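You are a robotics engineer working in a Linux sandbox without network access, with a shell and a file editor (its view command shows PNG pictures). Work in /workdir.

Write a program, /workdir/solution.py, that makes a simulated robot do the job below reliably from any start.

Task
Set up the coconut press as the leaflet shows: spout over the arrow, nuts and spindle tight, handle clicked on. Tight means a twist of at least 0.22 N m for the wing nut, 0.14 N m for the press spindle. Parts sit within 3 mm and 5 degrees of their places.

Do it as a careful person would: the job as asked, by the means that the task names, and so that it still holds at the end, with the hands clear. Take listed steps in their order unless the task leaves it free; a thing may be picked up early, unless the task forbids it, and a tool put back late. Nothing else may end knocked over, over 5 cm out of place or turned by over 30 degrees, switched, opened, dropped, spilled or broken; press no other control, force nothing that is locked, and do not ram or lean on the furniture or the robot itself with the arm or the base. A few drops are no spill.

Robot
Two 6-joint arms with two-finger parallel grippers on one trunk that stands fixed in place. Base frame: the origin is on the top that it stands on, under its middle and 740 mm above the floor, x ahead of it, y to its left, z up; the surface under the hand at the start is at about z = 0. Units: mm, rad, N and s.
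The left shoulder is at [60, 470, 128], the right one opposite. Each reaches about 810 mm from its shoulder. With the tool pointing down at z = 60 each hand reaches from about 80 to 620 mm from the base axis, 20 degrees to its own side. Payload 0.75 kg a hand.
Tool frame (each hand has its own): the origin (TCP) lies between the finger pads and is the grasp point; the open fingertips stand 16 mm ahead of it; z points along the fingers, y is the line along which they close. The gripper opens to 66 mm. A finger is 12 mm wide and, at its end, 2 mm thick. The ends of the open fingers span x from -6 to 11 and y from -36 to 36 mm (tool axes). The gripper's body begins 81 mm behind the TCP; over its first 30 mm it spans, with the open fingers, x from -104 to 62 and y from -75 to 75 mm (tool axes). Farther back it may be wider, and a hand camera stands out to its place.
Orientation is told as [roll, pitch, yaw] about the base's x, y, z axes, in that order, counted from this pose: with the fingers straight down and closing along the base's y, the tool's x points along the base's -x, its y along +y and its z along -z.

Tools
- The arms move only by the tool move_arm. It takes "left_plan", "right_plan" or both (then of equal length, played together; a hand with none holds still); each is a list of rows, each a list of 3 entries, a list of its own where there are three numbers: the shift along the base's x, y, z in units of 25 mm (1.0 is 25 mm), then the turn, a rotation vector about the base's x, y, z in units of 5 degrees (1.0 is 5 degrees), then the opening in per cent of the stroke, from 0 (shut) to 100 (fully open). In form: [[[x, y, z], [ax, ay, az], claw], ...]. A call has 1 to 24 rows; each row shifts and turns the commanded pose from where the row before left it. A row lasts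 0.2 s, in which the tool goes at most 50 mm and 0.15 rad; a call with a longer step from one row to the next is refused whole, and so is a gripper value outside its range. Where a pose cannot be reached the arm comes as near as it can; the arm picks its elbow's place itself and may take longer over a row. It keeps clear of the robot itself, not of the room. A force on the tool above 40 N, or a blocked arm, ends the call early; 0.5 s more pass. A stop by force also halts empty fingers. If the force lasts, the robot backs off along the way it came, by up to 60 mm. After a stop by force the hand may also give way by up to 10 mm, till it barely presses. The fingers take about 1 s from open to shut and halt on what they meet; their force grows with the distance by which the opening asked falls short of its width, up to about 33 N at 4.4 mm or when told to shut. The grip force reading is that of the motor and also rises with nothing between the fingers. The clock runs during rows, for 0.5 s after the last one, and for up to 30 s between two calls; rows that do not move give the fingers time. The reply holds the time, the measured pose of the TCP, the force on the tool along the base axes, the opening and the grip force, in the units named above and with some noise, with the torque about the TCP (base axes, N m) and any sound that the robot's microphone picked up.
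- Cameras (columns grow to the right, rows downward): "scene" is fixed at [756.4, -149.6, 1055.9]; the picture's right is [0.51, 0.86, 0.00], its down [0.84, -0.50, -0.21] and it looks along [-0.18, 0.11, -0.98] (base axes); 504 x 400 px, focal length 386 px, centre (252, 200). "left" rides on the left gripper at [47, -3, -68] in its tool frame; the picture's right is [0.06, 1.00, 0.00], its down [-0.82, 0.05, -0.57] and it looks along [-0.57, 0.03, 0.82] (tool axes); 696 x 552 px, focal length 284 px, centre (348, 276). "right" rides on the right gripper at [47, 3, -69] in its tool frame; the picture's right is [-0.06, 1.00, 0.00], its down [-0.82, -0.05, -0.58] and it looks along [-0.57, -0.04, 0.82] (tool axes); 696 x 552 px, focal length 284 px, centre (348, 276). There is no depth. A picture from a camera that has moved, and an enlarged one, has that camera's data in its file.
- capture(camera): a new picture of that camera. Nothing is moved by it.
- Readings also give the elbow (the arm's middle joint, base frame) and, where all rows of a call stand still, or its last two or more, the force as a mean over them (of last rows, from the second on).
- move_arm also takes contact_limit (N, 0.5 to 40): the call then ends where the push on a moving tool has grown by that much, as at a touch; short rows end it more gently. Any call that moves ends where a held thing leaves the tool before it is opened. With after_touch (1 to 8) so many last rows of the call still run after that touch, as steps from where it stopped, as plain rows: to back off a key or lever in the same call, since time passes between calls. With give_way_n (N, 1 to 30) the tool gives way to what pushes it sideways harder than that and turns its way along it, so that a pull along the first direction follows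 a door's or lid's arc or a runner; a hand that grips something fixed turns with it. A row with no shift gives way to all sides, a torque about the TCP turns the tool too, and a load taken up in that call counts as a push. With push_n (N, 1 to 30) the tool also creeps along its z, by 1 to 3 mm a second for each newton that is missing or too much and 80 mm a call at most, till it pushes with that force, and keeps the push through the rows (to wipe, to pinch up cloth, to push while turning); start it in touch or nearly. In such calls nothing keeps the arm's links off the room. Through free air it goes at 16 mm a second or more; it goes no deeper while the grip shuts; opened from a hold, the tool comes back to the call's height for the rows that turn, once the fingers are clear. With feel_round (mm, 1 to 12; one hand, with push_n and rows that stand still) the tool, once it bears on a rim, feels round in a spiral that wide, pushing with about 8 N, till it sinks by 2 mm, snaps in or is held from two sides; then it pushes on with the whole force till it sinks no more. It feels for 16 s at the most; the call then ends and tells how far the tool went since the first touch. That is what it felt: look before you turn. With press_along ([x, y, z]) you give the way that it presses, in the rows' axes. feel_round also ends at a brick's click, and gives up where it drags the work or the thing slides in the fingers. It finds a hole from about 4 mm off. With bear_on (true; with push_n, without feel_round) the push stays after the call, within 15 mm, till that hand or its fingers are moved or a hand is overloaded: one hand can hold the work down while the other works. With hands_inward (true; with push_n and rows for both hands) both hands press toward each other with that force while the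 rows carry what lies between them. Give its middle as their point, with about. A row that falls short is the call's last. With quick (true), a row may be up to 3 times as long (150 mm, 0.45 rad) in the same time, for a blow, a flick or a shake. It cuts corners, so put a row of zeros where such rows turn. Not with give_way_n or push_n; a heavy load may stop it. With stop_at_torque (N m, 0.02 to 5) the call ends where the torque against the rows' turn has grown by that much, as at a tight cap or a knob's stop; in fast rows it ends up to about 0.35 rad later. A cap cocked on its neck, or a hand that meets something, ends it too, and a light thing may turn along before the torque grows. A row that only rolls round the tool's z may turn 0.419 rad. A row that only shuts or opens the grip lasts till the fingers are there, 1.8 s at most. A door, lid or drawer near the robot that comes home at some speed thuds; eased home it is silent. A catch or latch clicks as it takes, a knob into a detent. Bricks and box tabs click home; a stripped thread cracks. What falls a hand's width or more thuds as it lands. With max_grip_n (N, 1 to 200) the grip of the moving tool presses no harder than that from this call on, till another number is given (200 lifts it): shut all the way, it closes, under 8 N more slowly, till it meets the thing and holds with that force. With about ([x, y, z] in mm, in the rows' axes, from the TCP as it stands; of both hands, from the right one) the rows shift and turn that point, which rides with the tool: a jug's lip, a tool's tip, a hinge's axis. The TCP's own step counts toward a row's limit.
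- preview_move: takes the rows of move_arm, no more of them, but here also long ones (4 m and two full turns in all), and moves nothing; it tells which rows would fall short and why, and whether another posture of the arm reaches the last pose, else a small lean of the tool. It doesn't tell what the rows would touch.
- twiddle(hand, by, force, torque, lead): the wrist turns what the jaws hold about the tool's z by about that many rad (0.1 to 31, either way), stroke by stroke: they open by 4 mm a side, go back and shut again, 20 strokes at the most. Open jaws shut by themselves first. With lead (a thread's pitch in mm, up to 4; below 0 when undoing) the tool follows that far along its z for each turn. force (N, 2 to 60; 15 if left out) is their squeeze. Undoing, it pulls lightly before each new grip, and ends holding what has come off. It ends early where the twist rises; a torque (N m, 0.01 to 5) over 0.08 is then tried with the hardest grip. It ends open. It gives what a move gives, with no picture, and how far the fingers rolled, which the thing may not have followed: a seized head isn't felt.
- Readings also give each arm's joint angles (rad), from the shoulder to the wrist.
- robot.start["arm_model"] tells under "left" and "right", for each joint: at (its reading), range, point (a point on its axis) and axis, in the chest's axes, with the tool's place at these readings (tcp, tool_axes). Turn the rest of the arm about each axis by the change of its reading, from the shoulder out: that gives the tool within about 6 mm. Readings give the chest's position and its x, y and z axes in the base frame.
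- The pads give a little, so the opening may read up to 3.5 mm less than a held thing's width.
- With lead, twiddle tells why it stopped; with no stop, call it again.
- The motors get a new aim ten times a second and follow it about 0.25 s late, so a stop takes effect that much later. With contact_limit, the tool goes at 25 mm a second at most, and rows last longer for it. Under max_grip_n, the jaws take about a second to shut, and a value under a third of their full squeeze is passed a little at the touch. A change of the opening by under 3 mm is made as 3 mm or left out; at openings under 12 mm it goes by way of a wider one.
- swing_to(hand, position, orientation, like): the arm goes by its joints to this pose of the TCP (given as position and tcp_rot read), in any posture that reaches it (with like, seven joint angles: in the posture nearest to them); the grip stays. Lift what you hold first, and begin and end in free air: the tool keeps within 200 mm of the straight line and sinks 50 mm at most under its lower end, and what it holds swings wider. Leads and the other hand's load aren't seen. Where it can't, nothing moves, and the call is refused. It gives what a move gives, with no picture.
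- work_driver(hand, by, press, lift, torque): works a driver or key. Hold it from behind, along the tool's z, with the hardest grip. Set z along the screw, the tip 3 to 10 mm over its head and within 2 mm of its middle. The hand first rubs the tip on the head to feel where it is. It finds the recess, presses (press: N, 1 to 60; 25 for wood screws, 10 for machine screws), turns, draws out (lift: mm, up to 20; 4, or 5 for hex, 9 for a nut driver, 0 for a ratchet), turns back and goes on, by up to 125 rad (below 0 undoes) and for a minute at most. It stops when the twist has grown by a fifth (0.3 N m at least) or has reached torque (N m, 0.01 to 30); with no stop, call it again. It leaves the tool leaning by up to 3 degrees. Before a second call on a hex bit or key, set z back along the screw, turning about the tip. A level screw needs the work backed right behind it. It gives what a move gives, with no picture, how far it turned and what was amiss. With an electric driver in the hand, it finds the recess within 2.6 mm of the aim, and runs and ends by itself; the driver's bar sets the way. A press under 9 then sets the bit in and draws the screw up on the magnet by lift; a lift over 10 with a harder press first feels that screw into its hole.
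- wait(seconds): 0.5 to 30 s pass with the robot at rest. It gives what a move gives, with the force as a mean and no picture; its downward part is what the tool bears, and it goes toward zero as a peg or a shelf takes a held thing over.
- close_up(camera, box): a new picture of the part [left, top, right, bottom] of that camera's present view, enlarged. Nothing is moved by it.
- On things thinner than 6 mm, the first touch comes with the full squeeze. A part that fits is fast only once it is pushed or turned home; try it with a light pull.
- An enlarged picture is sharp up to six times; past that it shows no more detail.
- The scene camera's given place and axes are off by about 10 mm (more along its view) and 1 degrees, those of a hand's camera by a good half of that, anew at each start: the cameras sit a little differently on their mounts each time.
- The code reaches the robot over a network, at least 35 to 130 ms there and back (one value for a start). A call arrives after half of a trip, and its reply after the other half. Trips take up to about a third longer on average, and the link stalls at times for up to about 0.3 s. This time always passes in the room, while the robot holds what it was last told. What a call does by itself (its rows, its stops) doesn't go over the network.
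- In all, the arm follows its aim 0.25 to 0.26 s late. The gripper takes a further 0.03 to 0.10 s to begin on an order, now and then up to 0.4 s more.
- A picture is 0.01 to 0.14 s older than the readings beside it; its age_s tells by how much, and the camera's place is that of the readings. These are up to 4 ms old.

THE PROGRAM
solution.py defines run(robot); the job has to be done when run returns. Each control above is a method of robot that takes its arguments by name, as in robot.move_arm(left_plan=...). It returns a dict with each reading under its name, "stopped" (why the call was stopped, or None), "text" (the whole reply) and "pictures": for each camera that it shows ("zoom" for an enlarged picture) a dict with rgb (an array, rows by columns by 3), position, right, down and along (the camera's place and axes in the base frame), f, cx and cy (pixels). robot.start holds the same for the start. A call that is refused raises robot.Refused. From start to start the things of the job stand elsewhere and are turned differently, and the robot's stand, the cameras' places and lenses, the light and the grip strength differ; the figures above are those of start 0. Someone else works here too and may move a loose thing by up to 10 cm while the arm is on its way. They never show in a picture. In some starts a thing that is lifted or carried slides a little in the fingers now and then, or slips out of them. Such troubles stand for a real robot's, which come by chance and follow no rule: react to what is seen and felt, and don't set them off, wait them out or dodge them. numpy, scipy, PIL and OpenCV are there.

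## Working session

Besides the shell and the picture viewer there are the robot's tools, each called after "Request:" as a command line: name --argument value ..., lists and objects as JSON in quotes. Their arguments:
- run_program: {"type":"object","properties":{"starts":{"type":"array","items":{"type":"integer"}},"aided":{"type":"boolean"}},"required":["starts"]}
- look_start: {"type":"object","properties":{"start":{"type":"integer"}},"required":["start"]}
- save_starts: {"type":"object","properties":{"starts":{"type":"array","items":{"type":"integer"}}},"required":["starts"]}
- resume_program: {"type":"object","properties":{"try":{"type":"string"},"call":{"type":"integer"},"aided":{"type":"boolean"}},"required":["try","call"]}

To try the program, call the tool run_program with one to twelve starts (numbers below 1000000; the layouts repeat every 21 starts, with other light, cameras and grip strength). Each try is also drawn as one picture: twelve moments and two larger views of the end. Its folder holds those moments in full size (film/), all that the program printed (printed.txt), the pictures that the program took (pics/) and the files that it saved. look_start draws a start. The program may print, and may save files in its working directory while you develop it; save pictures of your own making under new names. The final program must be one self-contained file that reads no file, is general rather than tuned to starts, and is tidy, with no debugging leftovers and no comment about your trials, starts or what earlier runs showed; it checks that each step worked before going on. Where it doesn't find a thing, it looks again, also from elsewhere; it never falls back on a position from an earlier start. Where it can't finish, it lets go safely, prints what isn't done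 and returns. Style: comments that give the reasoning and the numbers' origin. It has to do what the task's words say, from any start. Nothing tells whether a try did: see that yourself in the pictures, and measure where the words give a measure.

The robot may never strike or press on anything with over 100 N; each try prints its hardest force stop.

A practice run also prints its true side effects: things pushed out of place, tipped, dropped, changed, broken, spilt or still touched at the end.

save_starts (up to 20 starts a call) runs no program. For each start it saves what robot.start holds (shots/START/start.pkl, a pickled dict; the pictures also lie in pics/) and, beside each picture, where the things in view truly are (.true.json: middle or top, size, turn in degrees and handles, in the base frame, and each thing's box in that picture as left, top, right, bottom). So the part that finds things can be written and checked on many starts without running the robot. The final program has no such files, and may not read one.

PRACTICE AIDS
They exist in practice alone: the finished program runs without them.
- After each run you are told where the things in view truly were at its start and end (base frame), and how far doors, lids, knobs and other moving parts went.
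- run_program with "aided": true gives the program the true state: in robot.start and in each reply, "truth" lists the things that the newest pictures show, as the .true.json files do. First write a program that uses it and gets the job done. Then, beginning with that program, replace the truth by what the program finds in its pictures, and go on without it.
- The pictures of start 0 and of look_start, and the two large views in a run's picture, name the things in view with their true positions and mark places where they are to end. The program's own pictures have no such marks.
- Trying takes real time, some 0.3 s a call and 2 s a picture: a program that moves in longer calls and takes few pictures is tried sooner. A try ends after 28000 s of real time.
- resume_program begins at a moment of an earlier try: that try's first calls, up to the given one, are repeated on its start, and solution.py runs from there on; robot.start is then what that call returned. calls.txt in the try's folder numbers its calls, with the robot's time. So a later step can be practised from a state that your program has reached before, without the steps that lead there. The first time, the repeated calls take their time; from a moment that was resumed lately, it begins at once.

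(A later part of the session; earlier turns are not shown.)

View /workdir/tmp/a.png

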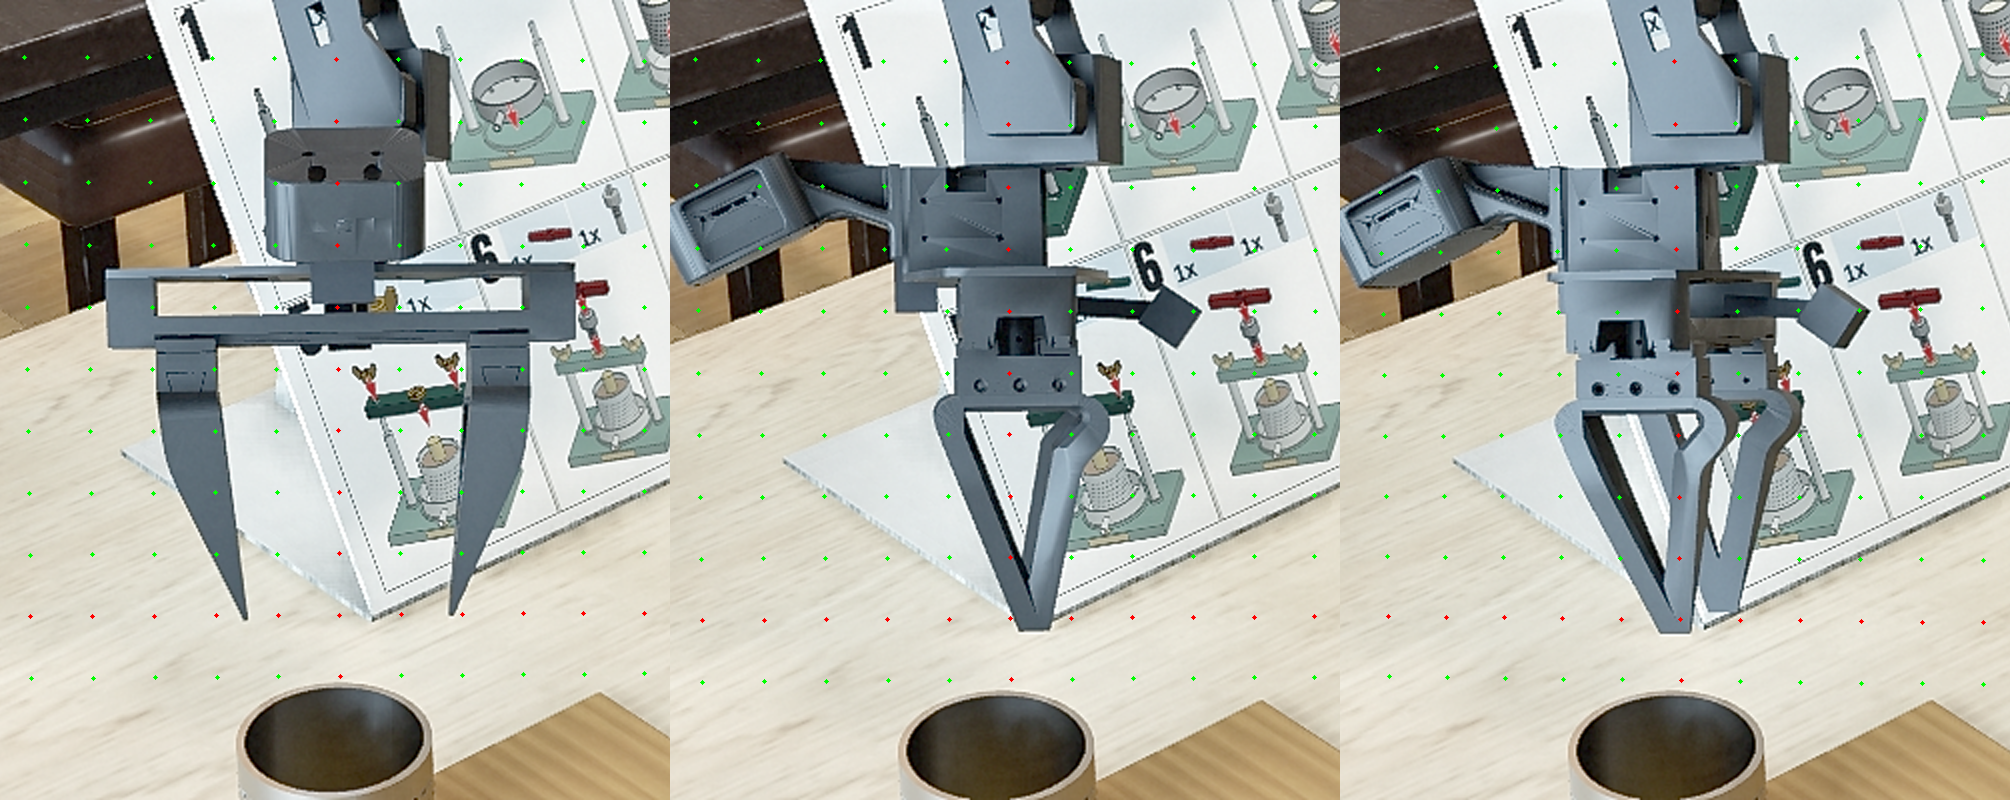

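```bash
cd /workdir && ls -la . dev runs
```

```text
.:
total 52
drwxr-xr-x  8 agent agent 4096 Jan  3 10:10 .
drwxr-xr-x 22 root  root  4096 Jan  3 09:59 ..
drwxr-xr-x  2 agent agent 4096 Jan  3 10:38 dev
-rw-r--r--  1 agent agent  604 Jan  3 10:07 mont.py
drwxr-xr-x  2 agent agent 4096 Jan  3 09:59 pics
drwxr-xr-x 12 agent agent 4096 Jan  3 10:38 runs
drwxr-xr-x 22 agent agent 4096 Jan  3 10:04 shots
-rw-r--r--  1 agent agent 3842 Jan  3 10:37 solution.py
drwxr-xr-x  3 agent agent 4096 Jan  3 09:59 start0
-rw-r--r--  1 agent agent 1050 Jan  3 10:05 tab.py
drwxr-xr-x  2 agent agent 4096 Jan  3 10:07 tmp

dev:
total 120
drwxr-xr-x 2 agent agent  4096 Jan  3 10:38 .
drwxr-xr-x 8 agent agent  4096 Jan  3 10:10 ..
-rw-r--r-- 1 agent agent 37836 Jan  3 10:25 cal1.pkl
-rw-r--r-- 1 agent agent   945 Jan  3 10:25 cal1.py
-rw-r--r-- 1 agent agent  2066 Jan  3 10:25 cal2.py
-rw-r--r-- 1 agent agent  1276 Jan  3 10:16 g1.py
-rw-r--r-- 1 agent agent  1387 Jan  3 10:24 g2.py
-rw-r--r-- 1 agent agent   662 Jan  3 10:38 g3.py
-rw-r--r-- 1 agent agent  5987 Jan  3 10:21 geo.py
-rw-r--r-- 1 agent agent  2891 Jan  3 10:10 lib0.py
-rw-r--r-- 1 agent agent  2688 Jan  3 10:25 parts.py
-rw-r--r-- 1 agent agent   722 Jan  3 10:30 plot.py
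-rw-r--r-- 1 agent agent   922 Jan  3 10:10 t1.py
-rw-r--r-- 1 agent agent  1839 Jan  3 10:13 t2.py
-rw-r--r-- 1 agent agent  2809 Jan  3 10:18 t3.py
-rw-r--r-- 1 agent agent  1226 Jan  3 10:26 t4.py
-rw-r--r-- 1 agent agent   951 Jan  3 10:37 t5.py
-rw-r--r-- 1 agent agent  9280 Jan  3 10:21 vis.py

runs:
total 48
drwxr-xr-x 12 agent agent 4096 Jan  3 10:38 .
drwxr-xr-x  8 agent agent 4096 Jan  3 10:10 ..
drwxr-xr-x  3 agent agent 4096 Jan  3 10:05 002_start1
drwxr-xr-x  4 agent agent 4096 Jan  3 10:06 003_start2
drwxr-xr-x  4 agent agent 4096 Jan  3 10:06 004_start2
drwxr-xr-x  4 agent agent 4096 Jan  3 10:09 005_start0
drwxr-xr-x  4 agent agent 4096 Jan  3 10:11 006_start2
drwxr-xr-x  4 agent agent 4096 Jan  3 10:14 007_start0
drwxr-xr-x  4 agent agent 4096 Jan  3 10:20 008_start0
drwxr-xr-x  4 agent agent 4096 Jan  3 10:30 009_start0
drwxr-xr-x  4 agent agent 4096 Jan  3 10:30 009_start4
drwxr-xr-x  4 agent agent 4096 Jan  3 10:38 010_start2
```

```bash
cd /workdir && cat dev/vis.py dev/parts.py
```

```text
import numpy as np, cv2
from scipy.spatial.transform import Rotation


LUMA, CHROMA = .7, 2.


def unit(v):
    v = np.asarray(v, float)
    return v / np.maximum(np.linalg.norm(v, axis=-1, keepdims=True), 1e-12)


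def turn(vec):
    return Rotation.from_rotvec(np.array(vec, float)).as_matrix()


def rotvec(R):
    return Rotation.from_matrix(R).as_rotvec()


def Rz(deg):
    return turn([0, 0, np.radians(deg)])


def frame(R=None, p=(0, 0, 0)):
    T = np.eye(4)
    if R is not None:
        T[:3, :3] = R
    T[:3, 3] = p
    return T


def inv(T):
    return frame(T[:3, :3].T, -T[:3, :3].T @ T[:3, 3])


def apply(T, P):
    return np.asarray(P, float) @ T[:3, :3].T + T[:3, 3]


def yaw_of(T):
    return np.degrees(np.arctan2(T[1, 0] - T[0, 1], T[0, 0] + T[1, 1]))


def tilt_of(T):
    return np.degrees(np.arccos(np.clip(T[2, 2], -1, 1)))


class Shape:
    """The edges that a part shows and the solids that hide them, in its own frame."""

    def __init__(self):
        self.rings, self.lines, self.rods, self.tubes, self.boxes = [], [], [], [], []

    def ring(self, r, z, x=0., y=0., fillet=0.):
        self.rings.append((x, y, z, r, fillet))

    def line(self, a, b):
        self.lines.append((np.array(a, float), np.array(b, float)))

    def loop(self, pts):
        for a, b in zip(pts, pts[1:] + pts[:1]):
            self.line(a, b)

    def rod(self, a, b, r):
        self.rods.append((np.array(a, float), np.array(b, float), r))

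    def tube(self, r, z0, z1, bore=0., x=0., y=0.):
        self.tubes.append((x, y, r, bore, z0, z1))

    def box(self, lo, hi):
        self.boxes.append((np.array(lo, float), np.array(hi, float)))

    def cylinder(self, r, z0, z1, bore=0., x=0., y=0., foot=True, top=True):
        self.tube(r, z0, z1, bore, x, y)
        self.rod((x, y, z0), (x, y, z1), r)
        if top:
            self.ring(r, z1, x, y)
        if foot:
            self.ring(r, z0, x, y)
        if bore:
            self.ring(bore, z1, x, y)

    def block(self, lo, hi, fillet=0.):
        (x0, y0, z0), (x1, y1, z1) = np.add(lo, fillet), np.subtract(hi, fillet)
        edges = [((x0, y, z), (x1, y, z)) for y in (y0, y1) for z in (z0, z1)]
        edges += [((x, y0, z), (x, y1, z)) for x in (x0, x1) for z in (z0, z1)]
        edges += [((x, y, z0), (x, y, z1)) for x in (x0, x1) for y in (y0, y1)]
        for a, b in edges:
            self.rod(a, b, fillet) if fillet else self.line(a, b)
        self.box(np.add(lo, .3 * fillet), np.subtract(hi, .3 * fillet))

    def outline(self, eye, step, counts=None):
        """Points on the edges as seen from eye, their tangents and the number of their edge."""
        P, T = [], []

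        def count(length):
            return counts[len(P)] if counts is not None else max(2, int(round(length / step)))

        def straight(a, b):
            n = count(np.linalg.norm(b - a))
            P.append(a + np.outer((np.arange(n) + .5) / n, b - a))
            T.append(np.tile(unit(b - a), (n, 1)))

        for x, y, z, r, fillet in self.rings:
            n = count(max(2 * np.pi * r, 10 * step))
            a = (np.arange(n) + .5) * 2 * np.pi / n
            out = np.stack([np.cos(a), np.sin(a), 0 * a], 1)
            tangent = np.stack([-np.sin(a), np.cos(a), 0 * a], 1)
            p = out * (r - abs(fillet)) + (x, y, z - fillet)
            if fillet:
                side = unit(np.cross(tangent, eye - p))
                side *= np.sign((side * (out + (0, 0, np.sign(fillet)))).sum(1))[:, None]
                p = p + abs(fillet) * side
            P.append(p)
            T.append(tangent)
        for a, b in self.lines:
            straight(a, b)
        for a, b, r in self.rods:
            axis = unit(b - a)
            off = eye - a - axis * ((eye - a) @ axis)
            c = min(r / max(np.linalg.norm(off), 1e-6), 1.)
            for sign in (1, -1):
                side = r * (c * unit(off) + sign * np.sqrt(1 - c * c) * np.cross(axis, unit(off)))
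                straight(a + side, b + side)
        return np.vstack(P), np.vstack(T), np.repeat(np.arange(len(P)), [len(p) for p in P])

    def hides(self, P, eye, skin=.12):
        """Which of the points P lie behind one of the solids."""
        d = eye - P
        d = np.where(np.abs(d) < 1e-9, 1e-9, d)
        hidden = np.zeros(len(P), bool)
        for lo, hi in self.boxes:
            t0, t1 = (lo + skin - P) / d, (hi - skin - P) / d
            hidden |= np.maximum(np.minimum(t0, t1).max(1), 0) < np.minimum(np.maximum(t0, t1).min(1), 1)
        a = (d[:, :2] ** 2).sum(1)
        for x, y, r, bore, z0, z1 in self.tubes:
            q = P[:, :2] - (x, y)
            mid = -(q * d[:, :2]).sum(1) / a
            miss = (q ** 2).sum(1) - a * mid ** 2

            def span(radius):
                half = np.sqrt(np.maximum(radius ** 2 - miss, 0) / a)
                return mid - half, mid + half

            t0, t1 = (z0 + skin - P[:, 2]) / d[:, 2], (z1 - skin - P[:, 2]) / d[:, 2]
            o0, o1 = span(r - skin)
            lo = np.maximum(np.maximum(np.minimum(t0, t1), o0), 0)
            hi = np.minimum(np.minimum(np.maximum(t0, t1), o1), 1)
            hit = lo < hi
            if bore:
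                i0, i1 = span(bore + skin)
                hit &= (lo < i0) | (hi > i1)
            hidden |= hit
        return hidden


class Picture:
    def __init__(self, data):
        self.rgb = np.asarray(data['rgb'])
        self.f, self.c = data['f'], np.array([data['cx'], data['cy']]) - .5
        R = np.stack([data['right'], data['down'], data['along']], 1)
        self.read = frame(Rotation.from_matrix(R).as_matrix(), data['position'])
        self.size = np.array(self.rgb.shape[1::-1])
        # On a log scale an edge in the shade counts like one in the light.
        log = np.log(self.rgb.astype(np.float32) + 25)
        grey = log.mean(2, keepdims=True)
        self.log = LUMA * grey + CHROMA * (log - grey)
        self.cache = {}

    def project(self, P):
        return self.c + self.f * P[..., :2] / np.maximum(P[..., 2:], 1e-3)

    def gradients(self, blur):
        if blur not in self.cache:
            im = cv2.GaussianBlur(self.log, (0, 0), blur)
            self.cache[blur] = [cv2.Sobel(im, -1, *d, scale=blur / 8 * 2.5) for d in ((1, 0), (0, 1))]
        return self.cache[blur]

    def directions(self, blur):
        """Each pixel's edge direction as a doubled angle, of length 1 where the edge is clear."""
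        gx, gy = self.gradients(blur)
        z = (gx * gx - gy * gy).sum(2) + 2j * (gx * gy).sum(2)
        return (z / (np.abs(z) + .12 ** 2)).astype(np.complex64)

    def edges_across(self, uv, normal, reach, blur):
        """Edge strength along each normal, from -reach to reach pixels."""
        s = np.arange(-reach - 1, reach + 2, dtype=np.float32)
        at = (uv[:, None] + s[None, :, None] * normal[:, None]).astype(np.float32)
        gx, gy = (cv2.remap(g, at[..., 0], at[..., 1], cv2.INTER_CUBIC) for g in self.gradients(blur))
        nx, ny = normal[:, 0, None, None], normal[:, 1, None, None]
        across = ((gx * nx + gy * ny) ** 2).sum(2)
        along = ((gy * nx - gx * ny) ** 2).sum(2)
        return np.sqrt(np.maximum(across - 3 * along, 0)), s


def visible(pic, shape, T, others=(), px=6., counts=None, keep=None):
    """The shape's edge points (own frame) that the picture shows; T is its pose in the camera."""
    eye = inv(T)[:3, 3]
    P, tangent, tag = shape.outline(eye, max(px * np.linalg.norm(eye) / pic.f, .3), counts)
    C = apply(T, P)
    uv = pic.project(C)
    normal = pic.project(C + .05 * tangent @ T[:3, :3].T) - uv
    normal = unit(normal[:, ::-1] * (1, -1))
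    ok = (C[:, 2] > 10) & (uv > 3).all(1) & (uv < pic.size - 4).all(1) & ~shape.hides(P, eye)
    for other, To in others:
        ok[ok] = ~other.hides(apply(inv(To), C[ok]), inv(To)[:3, 3])
    return P, uv, normal, tag, ok


def nearest_edges(pic, uv, normal, reach, blur):
    """For each point the offset to the likeliest edge along its normal, and a weight."""
    g, s = pic.edges_across(uv, normal, int(np.ceil(reach)), blur)
    mid = g[:, 1:-1]
    peak = (mid >= g[:, :-2]) & (mid > g[:, 2:])
    clear = mid ** 2 / (mid ** 2 + .08 ** 2)
    merit = peak * clear * mid ** .25 * np.exp(-.5 * (s[1:-1] / (.6 * reach)) ** 2)
    k, rows = merit.argmax(1), np.arange(len(uv))
    a, b, c = g[rows, k], g[rows, k + 1], g[rows, k + 2]
    offset = s[k + 1] + np.clip(.5 * (a - c) / np.minimum(a - 2 * b + c, -1e-9), -.5, .5)
    return offset, peak[rows, k] * clear[rows, k]


def shift_search(pic, uv, normal, reach, blur):
    """Match of the outline at each shift of up to reach pixels."""
    cell = max(1, int(blur))
    key = ('field', blur)
    if key not in pic.cache:
        pic.cache[key] = pic.directions(blur)[::cell, ::cell]
    r = int(reach / cell)
    field = np.pad(pic.cache[key], r + 1)
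    want = np.conj((normal[:, 0] + 1j * normal[:, 1]) ** 2).astype(np.complex64)
    total = np.zeros((2 * r + 1, 2 * r + 1), np.float32)
    for (u, v), w in zip(np.round(uv / cell).astype(int) + 1, want):
        total += (field[v:v + 2 * r + 1, u:u + 2 * r + 1] * w).real
    total /= max(len(uv), 1)
    v, u = np.unravel_index(total.argmax(), total.shape)
    return total[v, u], np.array([u - r, v - r]) * cell
from vis import *


def make_base():
    s = Shape()
    s.block((-100, -70, -5), (100, 70, 18), 4.8)
    s.rods = [rod for rod in s.rods if rod[0][2] > 5]
    s.cylinder(57, 18, 22.8, bore=53)
    s.ring(53, 18)
    for x in (-72, 72):
        s.cylinder(11, 18, 22.5, x=x, foot=False)
        s.cylinder(7.4, 22.5, 133, x=x, foot=False)
        s.cylinder(3.8, 133, 158.5, x=x, top=False)
        s.ring(2.8, 160, x=x)
    return s


def make_pan():
    s = Shape()
    s.cylinder(52, 0, 26, bore=49.35)
    s.tube(52, 0, 3.5)
    s.rod((0, -52, 12.2), (0, -81, 12.2), 5.4)
    for a in np.radians(np.arange(30, 360, 60)):
        s.cylinder(2.46, 4, 9, x=39.7 * np.cos(a), y=39.7 * np.sin(a), top=False)
    return s


def make_basket():
    s = Shape()
    s.cylinder(36, 0, 70, bore=33)
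    s.ring(33, 0)
    return s


def make_plate():
    s = Shape()
    s.cylinder(32, 1, 7, top=False, foot=False)
    s.ring(32, 7.6, fillet=1.)
    s.cylinder(11.1, 7.6, 35, top=False)
    s.ring(11.1, 36, fillet=1.)
    return s


def square(hx, hy, z):
    return [(hx, hy, z), (-hx, hy, z), (-hx, -hy, z), (hx, -hy, z)]


def make_beam():
    s = Shape()
    s.box((-88, -15, 0), (88, 15, 18))
    s.loop(square(88, 15, 18))
    s.cylinder(14, 18, 24, bore=8.4)
    for x in (-72, 72):
        s.ring(4.4, 18, x=x)
    return s


def make_nut():
    s = Shape()
    s.cylinder(9, 0, 11, bore=4.3)
    for sign in (1, -1):
        wing = [(19 * sign, 12), (19 * sign, 22), (13 * sign, 22), (7 * sign, 11)]
        for y in (-2, 2):
            for a, b in zip(wing, wing[1:]):
                s.line((a[0], y, a[1]), (b[0], y, b[1]))
        for x, z in wing[1:3]:
            s.line((x, -2, z), (x, 2, z))
        for x0, x1, z0, z1 in ((13, 19, 12, 22), (10, 15, 9, 16.5), (8, 12, 6, 13)):
            s.box((min(sign * x0, sign * x1), -2, z0), (max(sign * x0, sign * x1), 2, z1))
    return s


def make_spindle():
    s = Shape()
    s.cylinder(6.9, 0, 33.4, top=False, foot=False)
    s.cylinder(8, 33.4, 56, top=False)
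    s.cylinder(15.75, 56, 73, top=False)
    s.ring(15.75, 74, fillet=1.)
    s.block((-5, -5, 74), (5, 5, 85.5))
    s.loop(square(3.4, 3.4, 88))
    s.box((-3.4, -3.4, 80), (3.4, 3.4, 88))
    return s


def make_handle():
    s = Shape()
    s.block((-13, -12, 0), (13, 12, 16))
    s.lines = [line for line in s.lines if line[1][2] > 1]
    s.loop(square(5.5, 5.5, 16))
    s.block((13.3, -7.8, 0), (60, 7.8, 15.4), 3.)
    s.block((-60, -7.8, 0), (-13.3, 7.8, 15.4), 3.)
    s.rods = [rod for rod in s.rods if rod[1][2] > 5]
    return s


def make_rack():
    s = Shape()
    s.box((-130, -150, 0), (130, 150, 29))
    s.loop(square(130, 150, 29))
    return s
```

```bash
cd /workdir && cat dev/geo.py dev/lib0.py; cat dev/cal2.py; cat dev/t4.py | head -80
```

```text
import sys,pickle; sys.path.insert(0,'/workdir/dev')
from vis import *
from scipy.optimize import least_squares
np.set_printoptions(precision=2,suppress=True,linewidth=160)
def draw(pic,shape,T,others=(),im=None,col=(0,255,0),px=4):
    im=pic.rgb[:,:,::-1].copy() if im is None else im
    P,uv,n,tag,ok=visible(pic,shape,T,others,px)
    for u in uv[ok]: cv2.circle(im,(int(round(u[0]*16)),int(round(u[1]*16))),10,col,-1,cv2.LINE_AA,4)
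    return im
def mont(ims,out,cols=3,sc=1):
    ims=[cv2.resize(i,None,fx=sc,fy=sc,interpolation=cv2.INTER_AREA) if sc!=1 else i for i in ims]
    H=max(i.shape[0] for i in ims);W=max(i.shape[1] for i in ims)
    rows=(len(ims)+cols-1)//cols
    M=np.zeros((H*rows,W*cols,3),np.uint8)
    for k,im in enumerate(ims): M[k//cols*H:k//cols*H+im.shape[0],k%cols*W:k%cols*W+im.shape[1]]=im
    cv2.imwrite(out,M)
def nudge(T,x): return T@frame(turn(x[:3]),x[3:6])
def coarse(pic,shape,T,reach=150,blur=3):
    best=None
    for it in range(2):
      for s in (0.9,0.93,0.96,1,1.04,1.08,1.12) if it==0 else (0.98,1,1.02):
        for roll in (-4,-2,0,2,4) if it==0 else (-1,0,1):
            T1=frame(turn(unit(T[:3,3])*np.radians(roll)))@T; T1[:3,3]*=s
            P,uv,n,tag,ok=visible(pic,shape,T1,px=10)
            sc,d=shift_search(pic,uv[ok],n[ok],reach,blur)
            if best is None or sc>best[0]:
                c=uv[ok].mean(0); a=unit(np.r_[(c-pic.c)/pic.f,1]); b=unit(np.r_[(c+d-pic.c)/pic.f,1])
                best=(sc,frame(turn(np.cross(a,b)))@T1)
      T=best[1]; reach=30; best0=best; best=None
    return best0
def fit(pics,Ts,make,dims,free,sched=(14,10,7,5,4,3,3),rot_sd=0.05,verbose=True):
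    "joint fit of the poses and free dims"
    dims=dict(dims); T0=[T.copy() for T in Ts]; d0=dict(dims)
    for reach in sched:
        shape=make(dims); A=[];B=[]; nv=len(pics); nf=len(free)
        H=np.zeros((6*nv+nf,)*2); g=np.zeros(6*nv+nf); stats=[]
        for i,(pic,T) in enumerate(zip(pics,Ts)):
            P,uv,n,tag,ok=visible(pic,shape,T,px=4); counts=np.bincount(tag)
            off,w=nearest_edges(pic,uv[ok],n[ok],reach,1. if reach<6 else 1.5)
            J=np.zeros((ok.sum(),6*nv+nf))
            for k in range(6):
                x=np.zeros(6); x[k]=1e-4
                J[:,6*i+k]=((pic.project(apply(nudge(T,x),P[ok]))-uv[ok])*n[ok]).sum(1)/1e-4
            for k,name in enumerate(free):
                d=dict(dims); d[name]+=1e-3
                P2=make(d).outline(inv(T)[:3,3],1,counts)[0]
                J[:,6*nv+k]=((pic.project(apply(T,P2[ok]))-uv[ok])*n[ok]).sum(1)/1e-3
            A.append((J,off,w))
            stats.append((round(float((w*(abs(off)<1.5)).mean()),2),round(float(np.sqrt(np.average(np.minimum(off**2,2.25),weights=w*(abs(off)<1.5)+1e-9))),2)))
        J=np.vstack([a[0] for a in A]); off=np.concatenate([a[1] for a in A]); w=np.concatenate([a[2] for a in A])
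        pr=np.zeros(6*nv+nf); pe=np.zeros(6*nv+nf)
        for i in range(nv):
            pr[6*i:6*i+3]=10/rot_sd**2; pe[6*i:6*i+3]=rotvec(Ts[i][:3,:3].T@T0[i][:3,:3]); pr[6*i+3:6*i+6]=0.01
        pr[6*nv:]=2.; pe[6*nv:]=[d0[k]-dims[k] for k in free]
        x=np.zeros(6*nv+nf)
        for it in range(6):
            r=off-J@x; ww=w/(1+(r/(reach*(0.5 if it<2 else 0.2)))**2)**2
            H=J.T@(J*ww[:,None])+np.diag(pr); x=np.linalg.solve(H,J.T@(ww*off)+pr*pe)
        Ts=[nudge(T,x[6*i:6*i+6]) for i,T in enumerate(Ts)]
        for k,name in enumerate(free): dims[name]+=x[6*nv+k]
    sd=np.sqrt(np.diag(np.linalg.inv(H)))[6*nv:]
    if verbose: print('  '.join(f'{k}={dims[k]:.2f}({s:.2f})' for k,s in zip(free,sd))); print(stats)
    return Ts,dims
def true_pose(t):
    return frame(Rz(t['yaw']),[t['centre'][0],t['centre'][1],t['foot_top_z'][0]])
def load(run,name,zoom=True,k=0):
    L=pickle.load(open(f'/workdir/runs/{run}/log.pkl','rb')); out=[]
    for p in L:
        if p['name']==name and (zoom is None or (p['f']>290)==zoom):
            pic=Picture(p); pic.data=p; out.append(pic)
    return out
def truths(start):
    import json; T={}
    for c in('scene','left','right'):
        for t in json.load(open(f'/workdir/shots/{start}/pics/000_{c}.true.json'))['things']:
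            l=T.setdefault(t['name'],[])
            if not any(x['centre']==t['centre'] for x in l): l.append(t)
    return T
def quality(pic,shape,T):
    P,uv,n,tag,ok=visible(pic,shape,T,px=4)
    off,w=nearest_edges(pic,uv[ok],n[ok],4,1.)
    return float((w*np.exp(-off**2/2)).mean())
def restart(pic,make,dims,T,n=12,sd=(1.5,2.),seed=0):
    rng=np.random.default_rng(seed); shape=make(dims); best=(quality(pic,shape,T),T)
    for k in range(n):
        T1=nudge(best[1],np.r_[rng.normal(0,np.radians(sd[0]),3),0,0,0]); T1[:3,3]*=1+rng.normal(0,0.015)
        P,uv,nn,tag,ok=visible(pic,shape,T1,px=10)
        sc,d=shift_search(pic,uv[ok],nn[ok],24,2)
        c=uv[ok].mean(0); a=unit(np.r_[(c-pic.c)/pic.f,1]); b=unit(np.r_[(c+d-pic.c)/pic.f,1])
        T1=frame(turn(np.cross(a,b)))@T1
        T1=fit([pic],[T1],make,dims,[],sched=(14,10,7,5,4,3),verbose=False)[0][0]
        q=quality(pic,shape,T1)
        if q>best[0]: best=(q,T1)
    return best[1]
def solve(name,make,dims,free,k=0,err=(5.6,0.2,-3.9),run='007_start0',start=0,W=None,rounds=2,out='a',sel=None,rot_sd=0.05):
    pics=load('007_start0',name)+load('008_start0',name); pics=pics if sel is None else [pics[i] for i in sel]
    W=true_pose(truths(start)[name][k]) if W is None else W
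    Ts=[]
    for p in pics:
        C=p.read.copy(); C[:3,:3]=turn(np.radians(err))@C[:3,:3]
        sc,T=coarse(p,make(dims),inv(C)@W,250,4); Ts.append(T)
    for r in range(rounds):
        Ts=[restart(p,make,dims,T,8,seed=r) for p,T in zip(pics,Ts)]
        Ts,dims=fit(pics,Ts,make,dims,free,sched=(20,14,10,7,5,4,3,3) if r==0 else (7,5,4,3,3),verbose=r==rounds-1,rot_sd=rot_sd)
    for p,T in zip(pics,Ts):
        C=W@inv(T); print('  ',C[:3,3]-p.read[:3,3],np.degrees(rotvec(C[:3,:3]@p.read[:3,:3].T)))
    return [draw(p,make(dims),T) for p,T in zip(pics,Ts)],dims
import numpy as np, cv2, pickle
from scipy.spatial.transform import Rotation as Rot
np.set_printoptions(precision=2,suppress=True,linewidth=160)
R0=np.diag([-1.,1,-1])
def rv(v): return Rot.from_rotvec(np.asarray(v,float)).as_matrix()
def vr(R): return Rot.from_matrix(R).as_rotvec()
def rpy2R(a): return Rot.from_euler('xyz',a).as_matrix()@R0
def R2rpy(R): return Rot.from_matrix(R@R0).as_euler('xyz')
def Rz(d): return rv([0,0,np.radians(d)])
SH={'left':np.array([60,470,128.]),'right':np.array([60,-470,128.])}
def ori(h,p,yaw,tilt):
    "fingers down, yaw in deg, then leaned outward (away from the shoulder) by tilt"
    d=np.array(p[:2])-SH[h][:2]; d/=np.linalg.norm(d)
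    ax=np.array([d[1],-d[0],0])
    return rv(ax*np.radians(tilt))@Rz(yaw)@R0
def azim(h,p): return np.degrees(np.arctan2(p[1]-SH[h][1],p[0]-SH[h][0]))
class Bot:
    def __init__(s,robot):
        s.r=robot; s.o=robot.start; s.cmd={}; s.g={'left':100,'right':100}; s.log=[]
        for h in('left','right'):
            s.cmd[h]=s.pose(h); s.g[h]=min(100,s.o[h+'_finger_gap']/0.659)
    def pose(s,h): return np.array(s.o[h+'_position']),rpy2R(s.o[h+'_tcp_rot'])
    def show(s,h,tag=''):
        o=s.o; print(tag,h,'t',o['time'],o[h+'_position'],np.degrees(o[h+'_tcp_rot']).round(1),'F',o[h+'_ft_force'],o[h+'_torque'],'gap',o[h+'_finger_gap'],o[h+'_finger_force'],o['stopped'] or '', 'cmd-act',(s.cmd[h][0]-s.pose(h)[0]).round(1))
    def go(s,h,p=None,R=None,g=None,step=30,hold=0,tag=None,**k):
        p0,R0_=s.cmd[h]; p=p0 if p is None else np.array(p,float); R=R0_ if R is None else R
        if g is not None: s.g[h]=g
        w=vr(R@R0_.T); n=int(max(1,np.ceil(np.linalg.norm(p-p0)/step),np.ceil(np.linalg.norm(w)/0.12)))
        rows=[[list((p-p0)/n/25),list(np.degrees(w)/n/5),s.g[h]]]*n+[[[0,0,0],[0,0,0],s.g[h]]]*hold
        for i in range(0,len(rows),24):
            s.o=s.r.move_arm(**{h+'_plan':rows[i:i+24]},**k)
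            if s.o['stopped']: break
        s.cmd[h]=(p,R)
        if s.o['stopped']: print(s.o['text'].split('\n')[0:2],s.o['stopped']); s.cmd[h]=s.pose(h)
        if tag is not None: s.show(h,tag)
        return s.o
    def rel(s,h,d,**k): return s.go(h,s.cmd[h][0]+np.array(d,float),**k)
    def snap(s,cam,box=None,name=None):
        o=s.r.capture(camera=cam) if box is None else s.r.close_up(camera=cam,box=[int(b) for b in box])
        p=dict(o['pictures']['zoom' if box is not None else cam])
        p.update(cam=cam,name=name,truth=o.get('truth'),read={k:v for k,v in s.o.items() if k not in('pictures','text','truth')})
        s.log.append(p); return p
    def save(s): pickle.dump(s.log,open('log.pkl','wb'))
def proj(p,P):
    d=np.asarray(P,float)-p['position']; z=d@p['along']
    return np.stack([p['cx']+p['f']*(d@p['right'])/z,p['cy']+p['f']*(d@p['down'])/z],-1)
def truth(o):
    T={}
    for t in o['truth']: T.setdefault(t['name'],[]).append(t)
    return T
from geo import *
D=pickle.load(open('cal1.pkl','rb')); st=pickle.load(open('../shots/0/start.pkl','rb'))
R0=np.diag([-1.,1,-1])
def rpy2R(a): return Rotation.from_euler('xyz',a).as_matrix()@R0
J=[0,1,3,4,5,6]
def chain(h,q):
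    m=st['arm_model'][h]; T=frame(None,(0,0,128)); ax=[];pt=[]
    for j in J:
        a=unit(m['axis'][j]); p=np.array(m['point'][j]); R=turn(a*(q[j]-m['at'][j]))
        ax.append(T[:3,:3]@a); pt.append(apply(T,p)); T=T@frame(R,p-R@p)
    return T@frame(Rotation.from_matrix(np.array(m['tool_axes']).T).as_matrix(),m['tcp']),np.array(ax),np.array(pt)
for h in('left','right'):
    d=[x for x in D if x['h']==h]
    for x in d:
        q=x['r'][h+'_joint angles']; T,x['ax'],x['pt']=chain(h,q); x['T']=frame(rpy2R(x['r'][h+'_tcp_rot']),x['r'][h+'_position'])
        x['mount']=inv(x['T'])@x['read']
    print(h,'fk err',np.abs([chain(h,x['r'][h+'_joint angles'])[0][:3,3]-x['T'][:3,3] for x in d]).max(0), d[0]['mount'][:3,3],np.std([x['mount'][:3,3] for x in d],0))
    def res(v,mode):
        out=[]
        for x in d:
            dq=v[:6].copy()
            if mode>=2:
                lever=np.cross(x['ax'],x['T'][:3,3]-x['pt'])[:,2]/300
                dq+=v[12:18]*lever
            T=np.eye(4)
            for a,p,e in zip(x['ax'],x['pt'],np.radians(dq)): R=turn(a*e); T=T@frame(R,p-R@p)
            T=T@x['T']
            if mode>=1: T=T@frame(None,v[18:21]); T[:3,3]+=v[21:24]
            C=T@x['mount']@frame(turn(np.radians(v[6:9])),v[9:12])
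            E=inv(x['C'])@C
            # error as seen at the base: position of base point, rotation
            P=np.array([500,50,60.]); e=apply(C,apply(inv(x['C']),P))-P
            out.append(np.r_[e,np.degrees(rotvec(C[:3,:3]@x['C'][:3,:3].T))*4])
        return np.array(out)
    for mode in(0,1,2):
        sd=np.r_[[3]*6,[.6]*3,[4]*3,[1]*6,[.01]*3,[10]*3]
        r=least_squares(lambda v:np.r_[res(v,mode).ravel(),v/sd],np.zeros(24),loss='soft_l1')
        e=res(r.x,mode); print(mode,r.x); print('   rms',np.sqrt((e**2).mean(0))/[1,1,1,4,4,4])
    print(e/[1,1,1,4,4,4])
J=[0,1,3,4,5,6]
def fk(m,q):
    R=np.eye(3); t=np.array([0,0,128.]); ax=[];pt=[]
    for j in J:
        a=np.array(m['axis'][j]); a/=np.linalg.norm(a); p=np.array(m['point'][j]); r=rv(a*(q[j]-m['at'][j]))
        ax.append(R@a); pt.append(R@p+t); t=t+R@(p-r@p); R=R@r
    return R@np.array(m['tcp'])+t, R@Rot.from_matrix(np.array(m['tool_axes']).T).as_matrix(),np.array(ax),np.array(pt)
def run(robot):
    b=Bot(robot); h='left'; m=robot.start['arm_model'][h]
    b.go(h,[400,160,200],ori(h,[400,160],-42,0),hold=3)
    q0=np.array(b.o[h+'_joint angles']); out=[]
    qc=q0.copy()
    def to(q,hold=0):
        nonlocal qc
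        p0,Ra,_,_=fk(m,qc); p1,Rb,_,_=fk(m,q); qc=q.copy()
        o=robot.move_arm(left_plan=[[list((p1-p0)/25),list(np.degrees(vr(Rb@Ra.T))/5),100]]+[[[0,0,0],[0,0,0],100]]*hold)
        qa=np.array(o[h+'_joint angles']); p,R,ax,pt=fk(m,qa)
        tau=np.cross(ax,(p-pt)/1000)@np.array(o[h+'_ft_force'])+ax@np.array(o[h+'_torque'])
        out.append((qc.copy(),qa,tau,o[h+'_position'],o[h+'_tcp_rot']))
    for j in J:
        for s in [1]*8+[-1]*16+[1]*12+[-1]*4:
            q=qc.copy(); q[j]+=s*0.004; to(q)
    for i in range(6): to(qc.copy(),hold=i)
    pickle.dump(out,open('fr.pkl','wb'))
```

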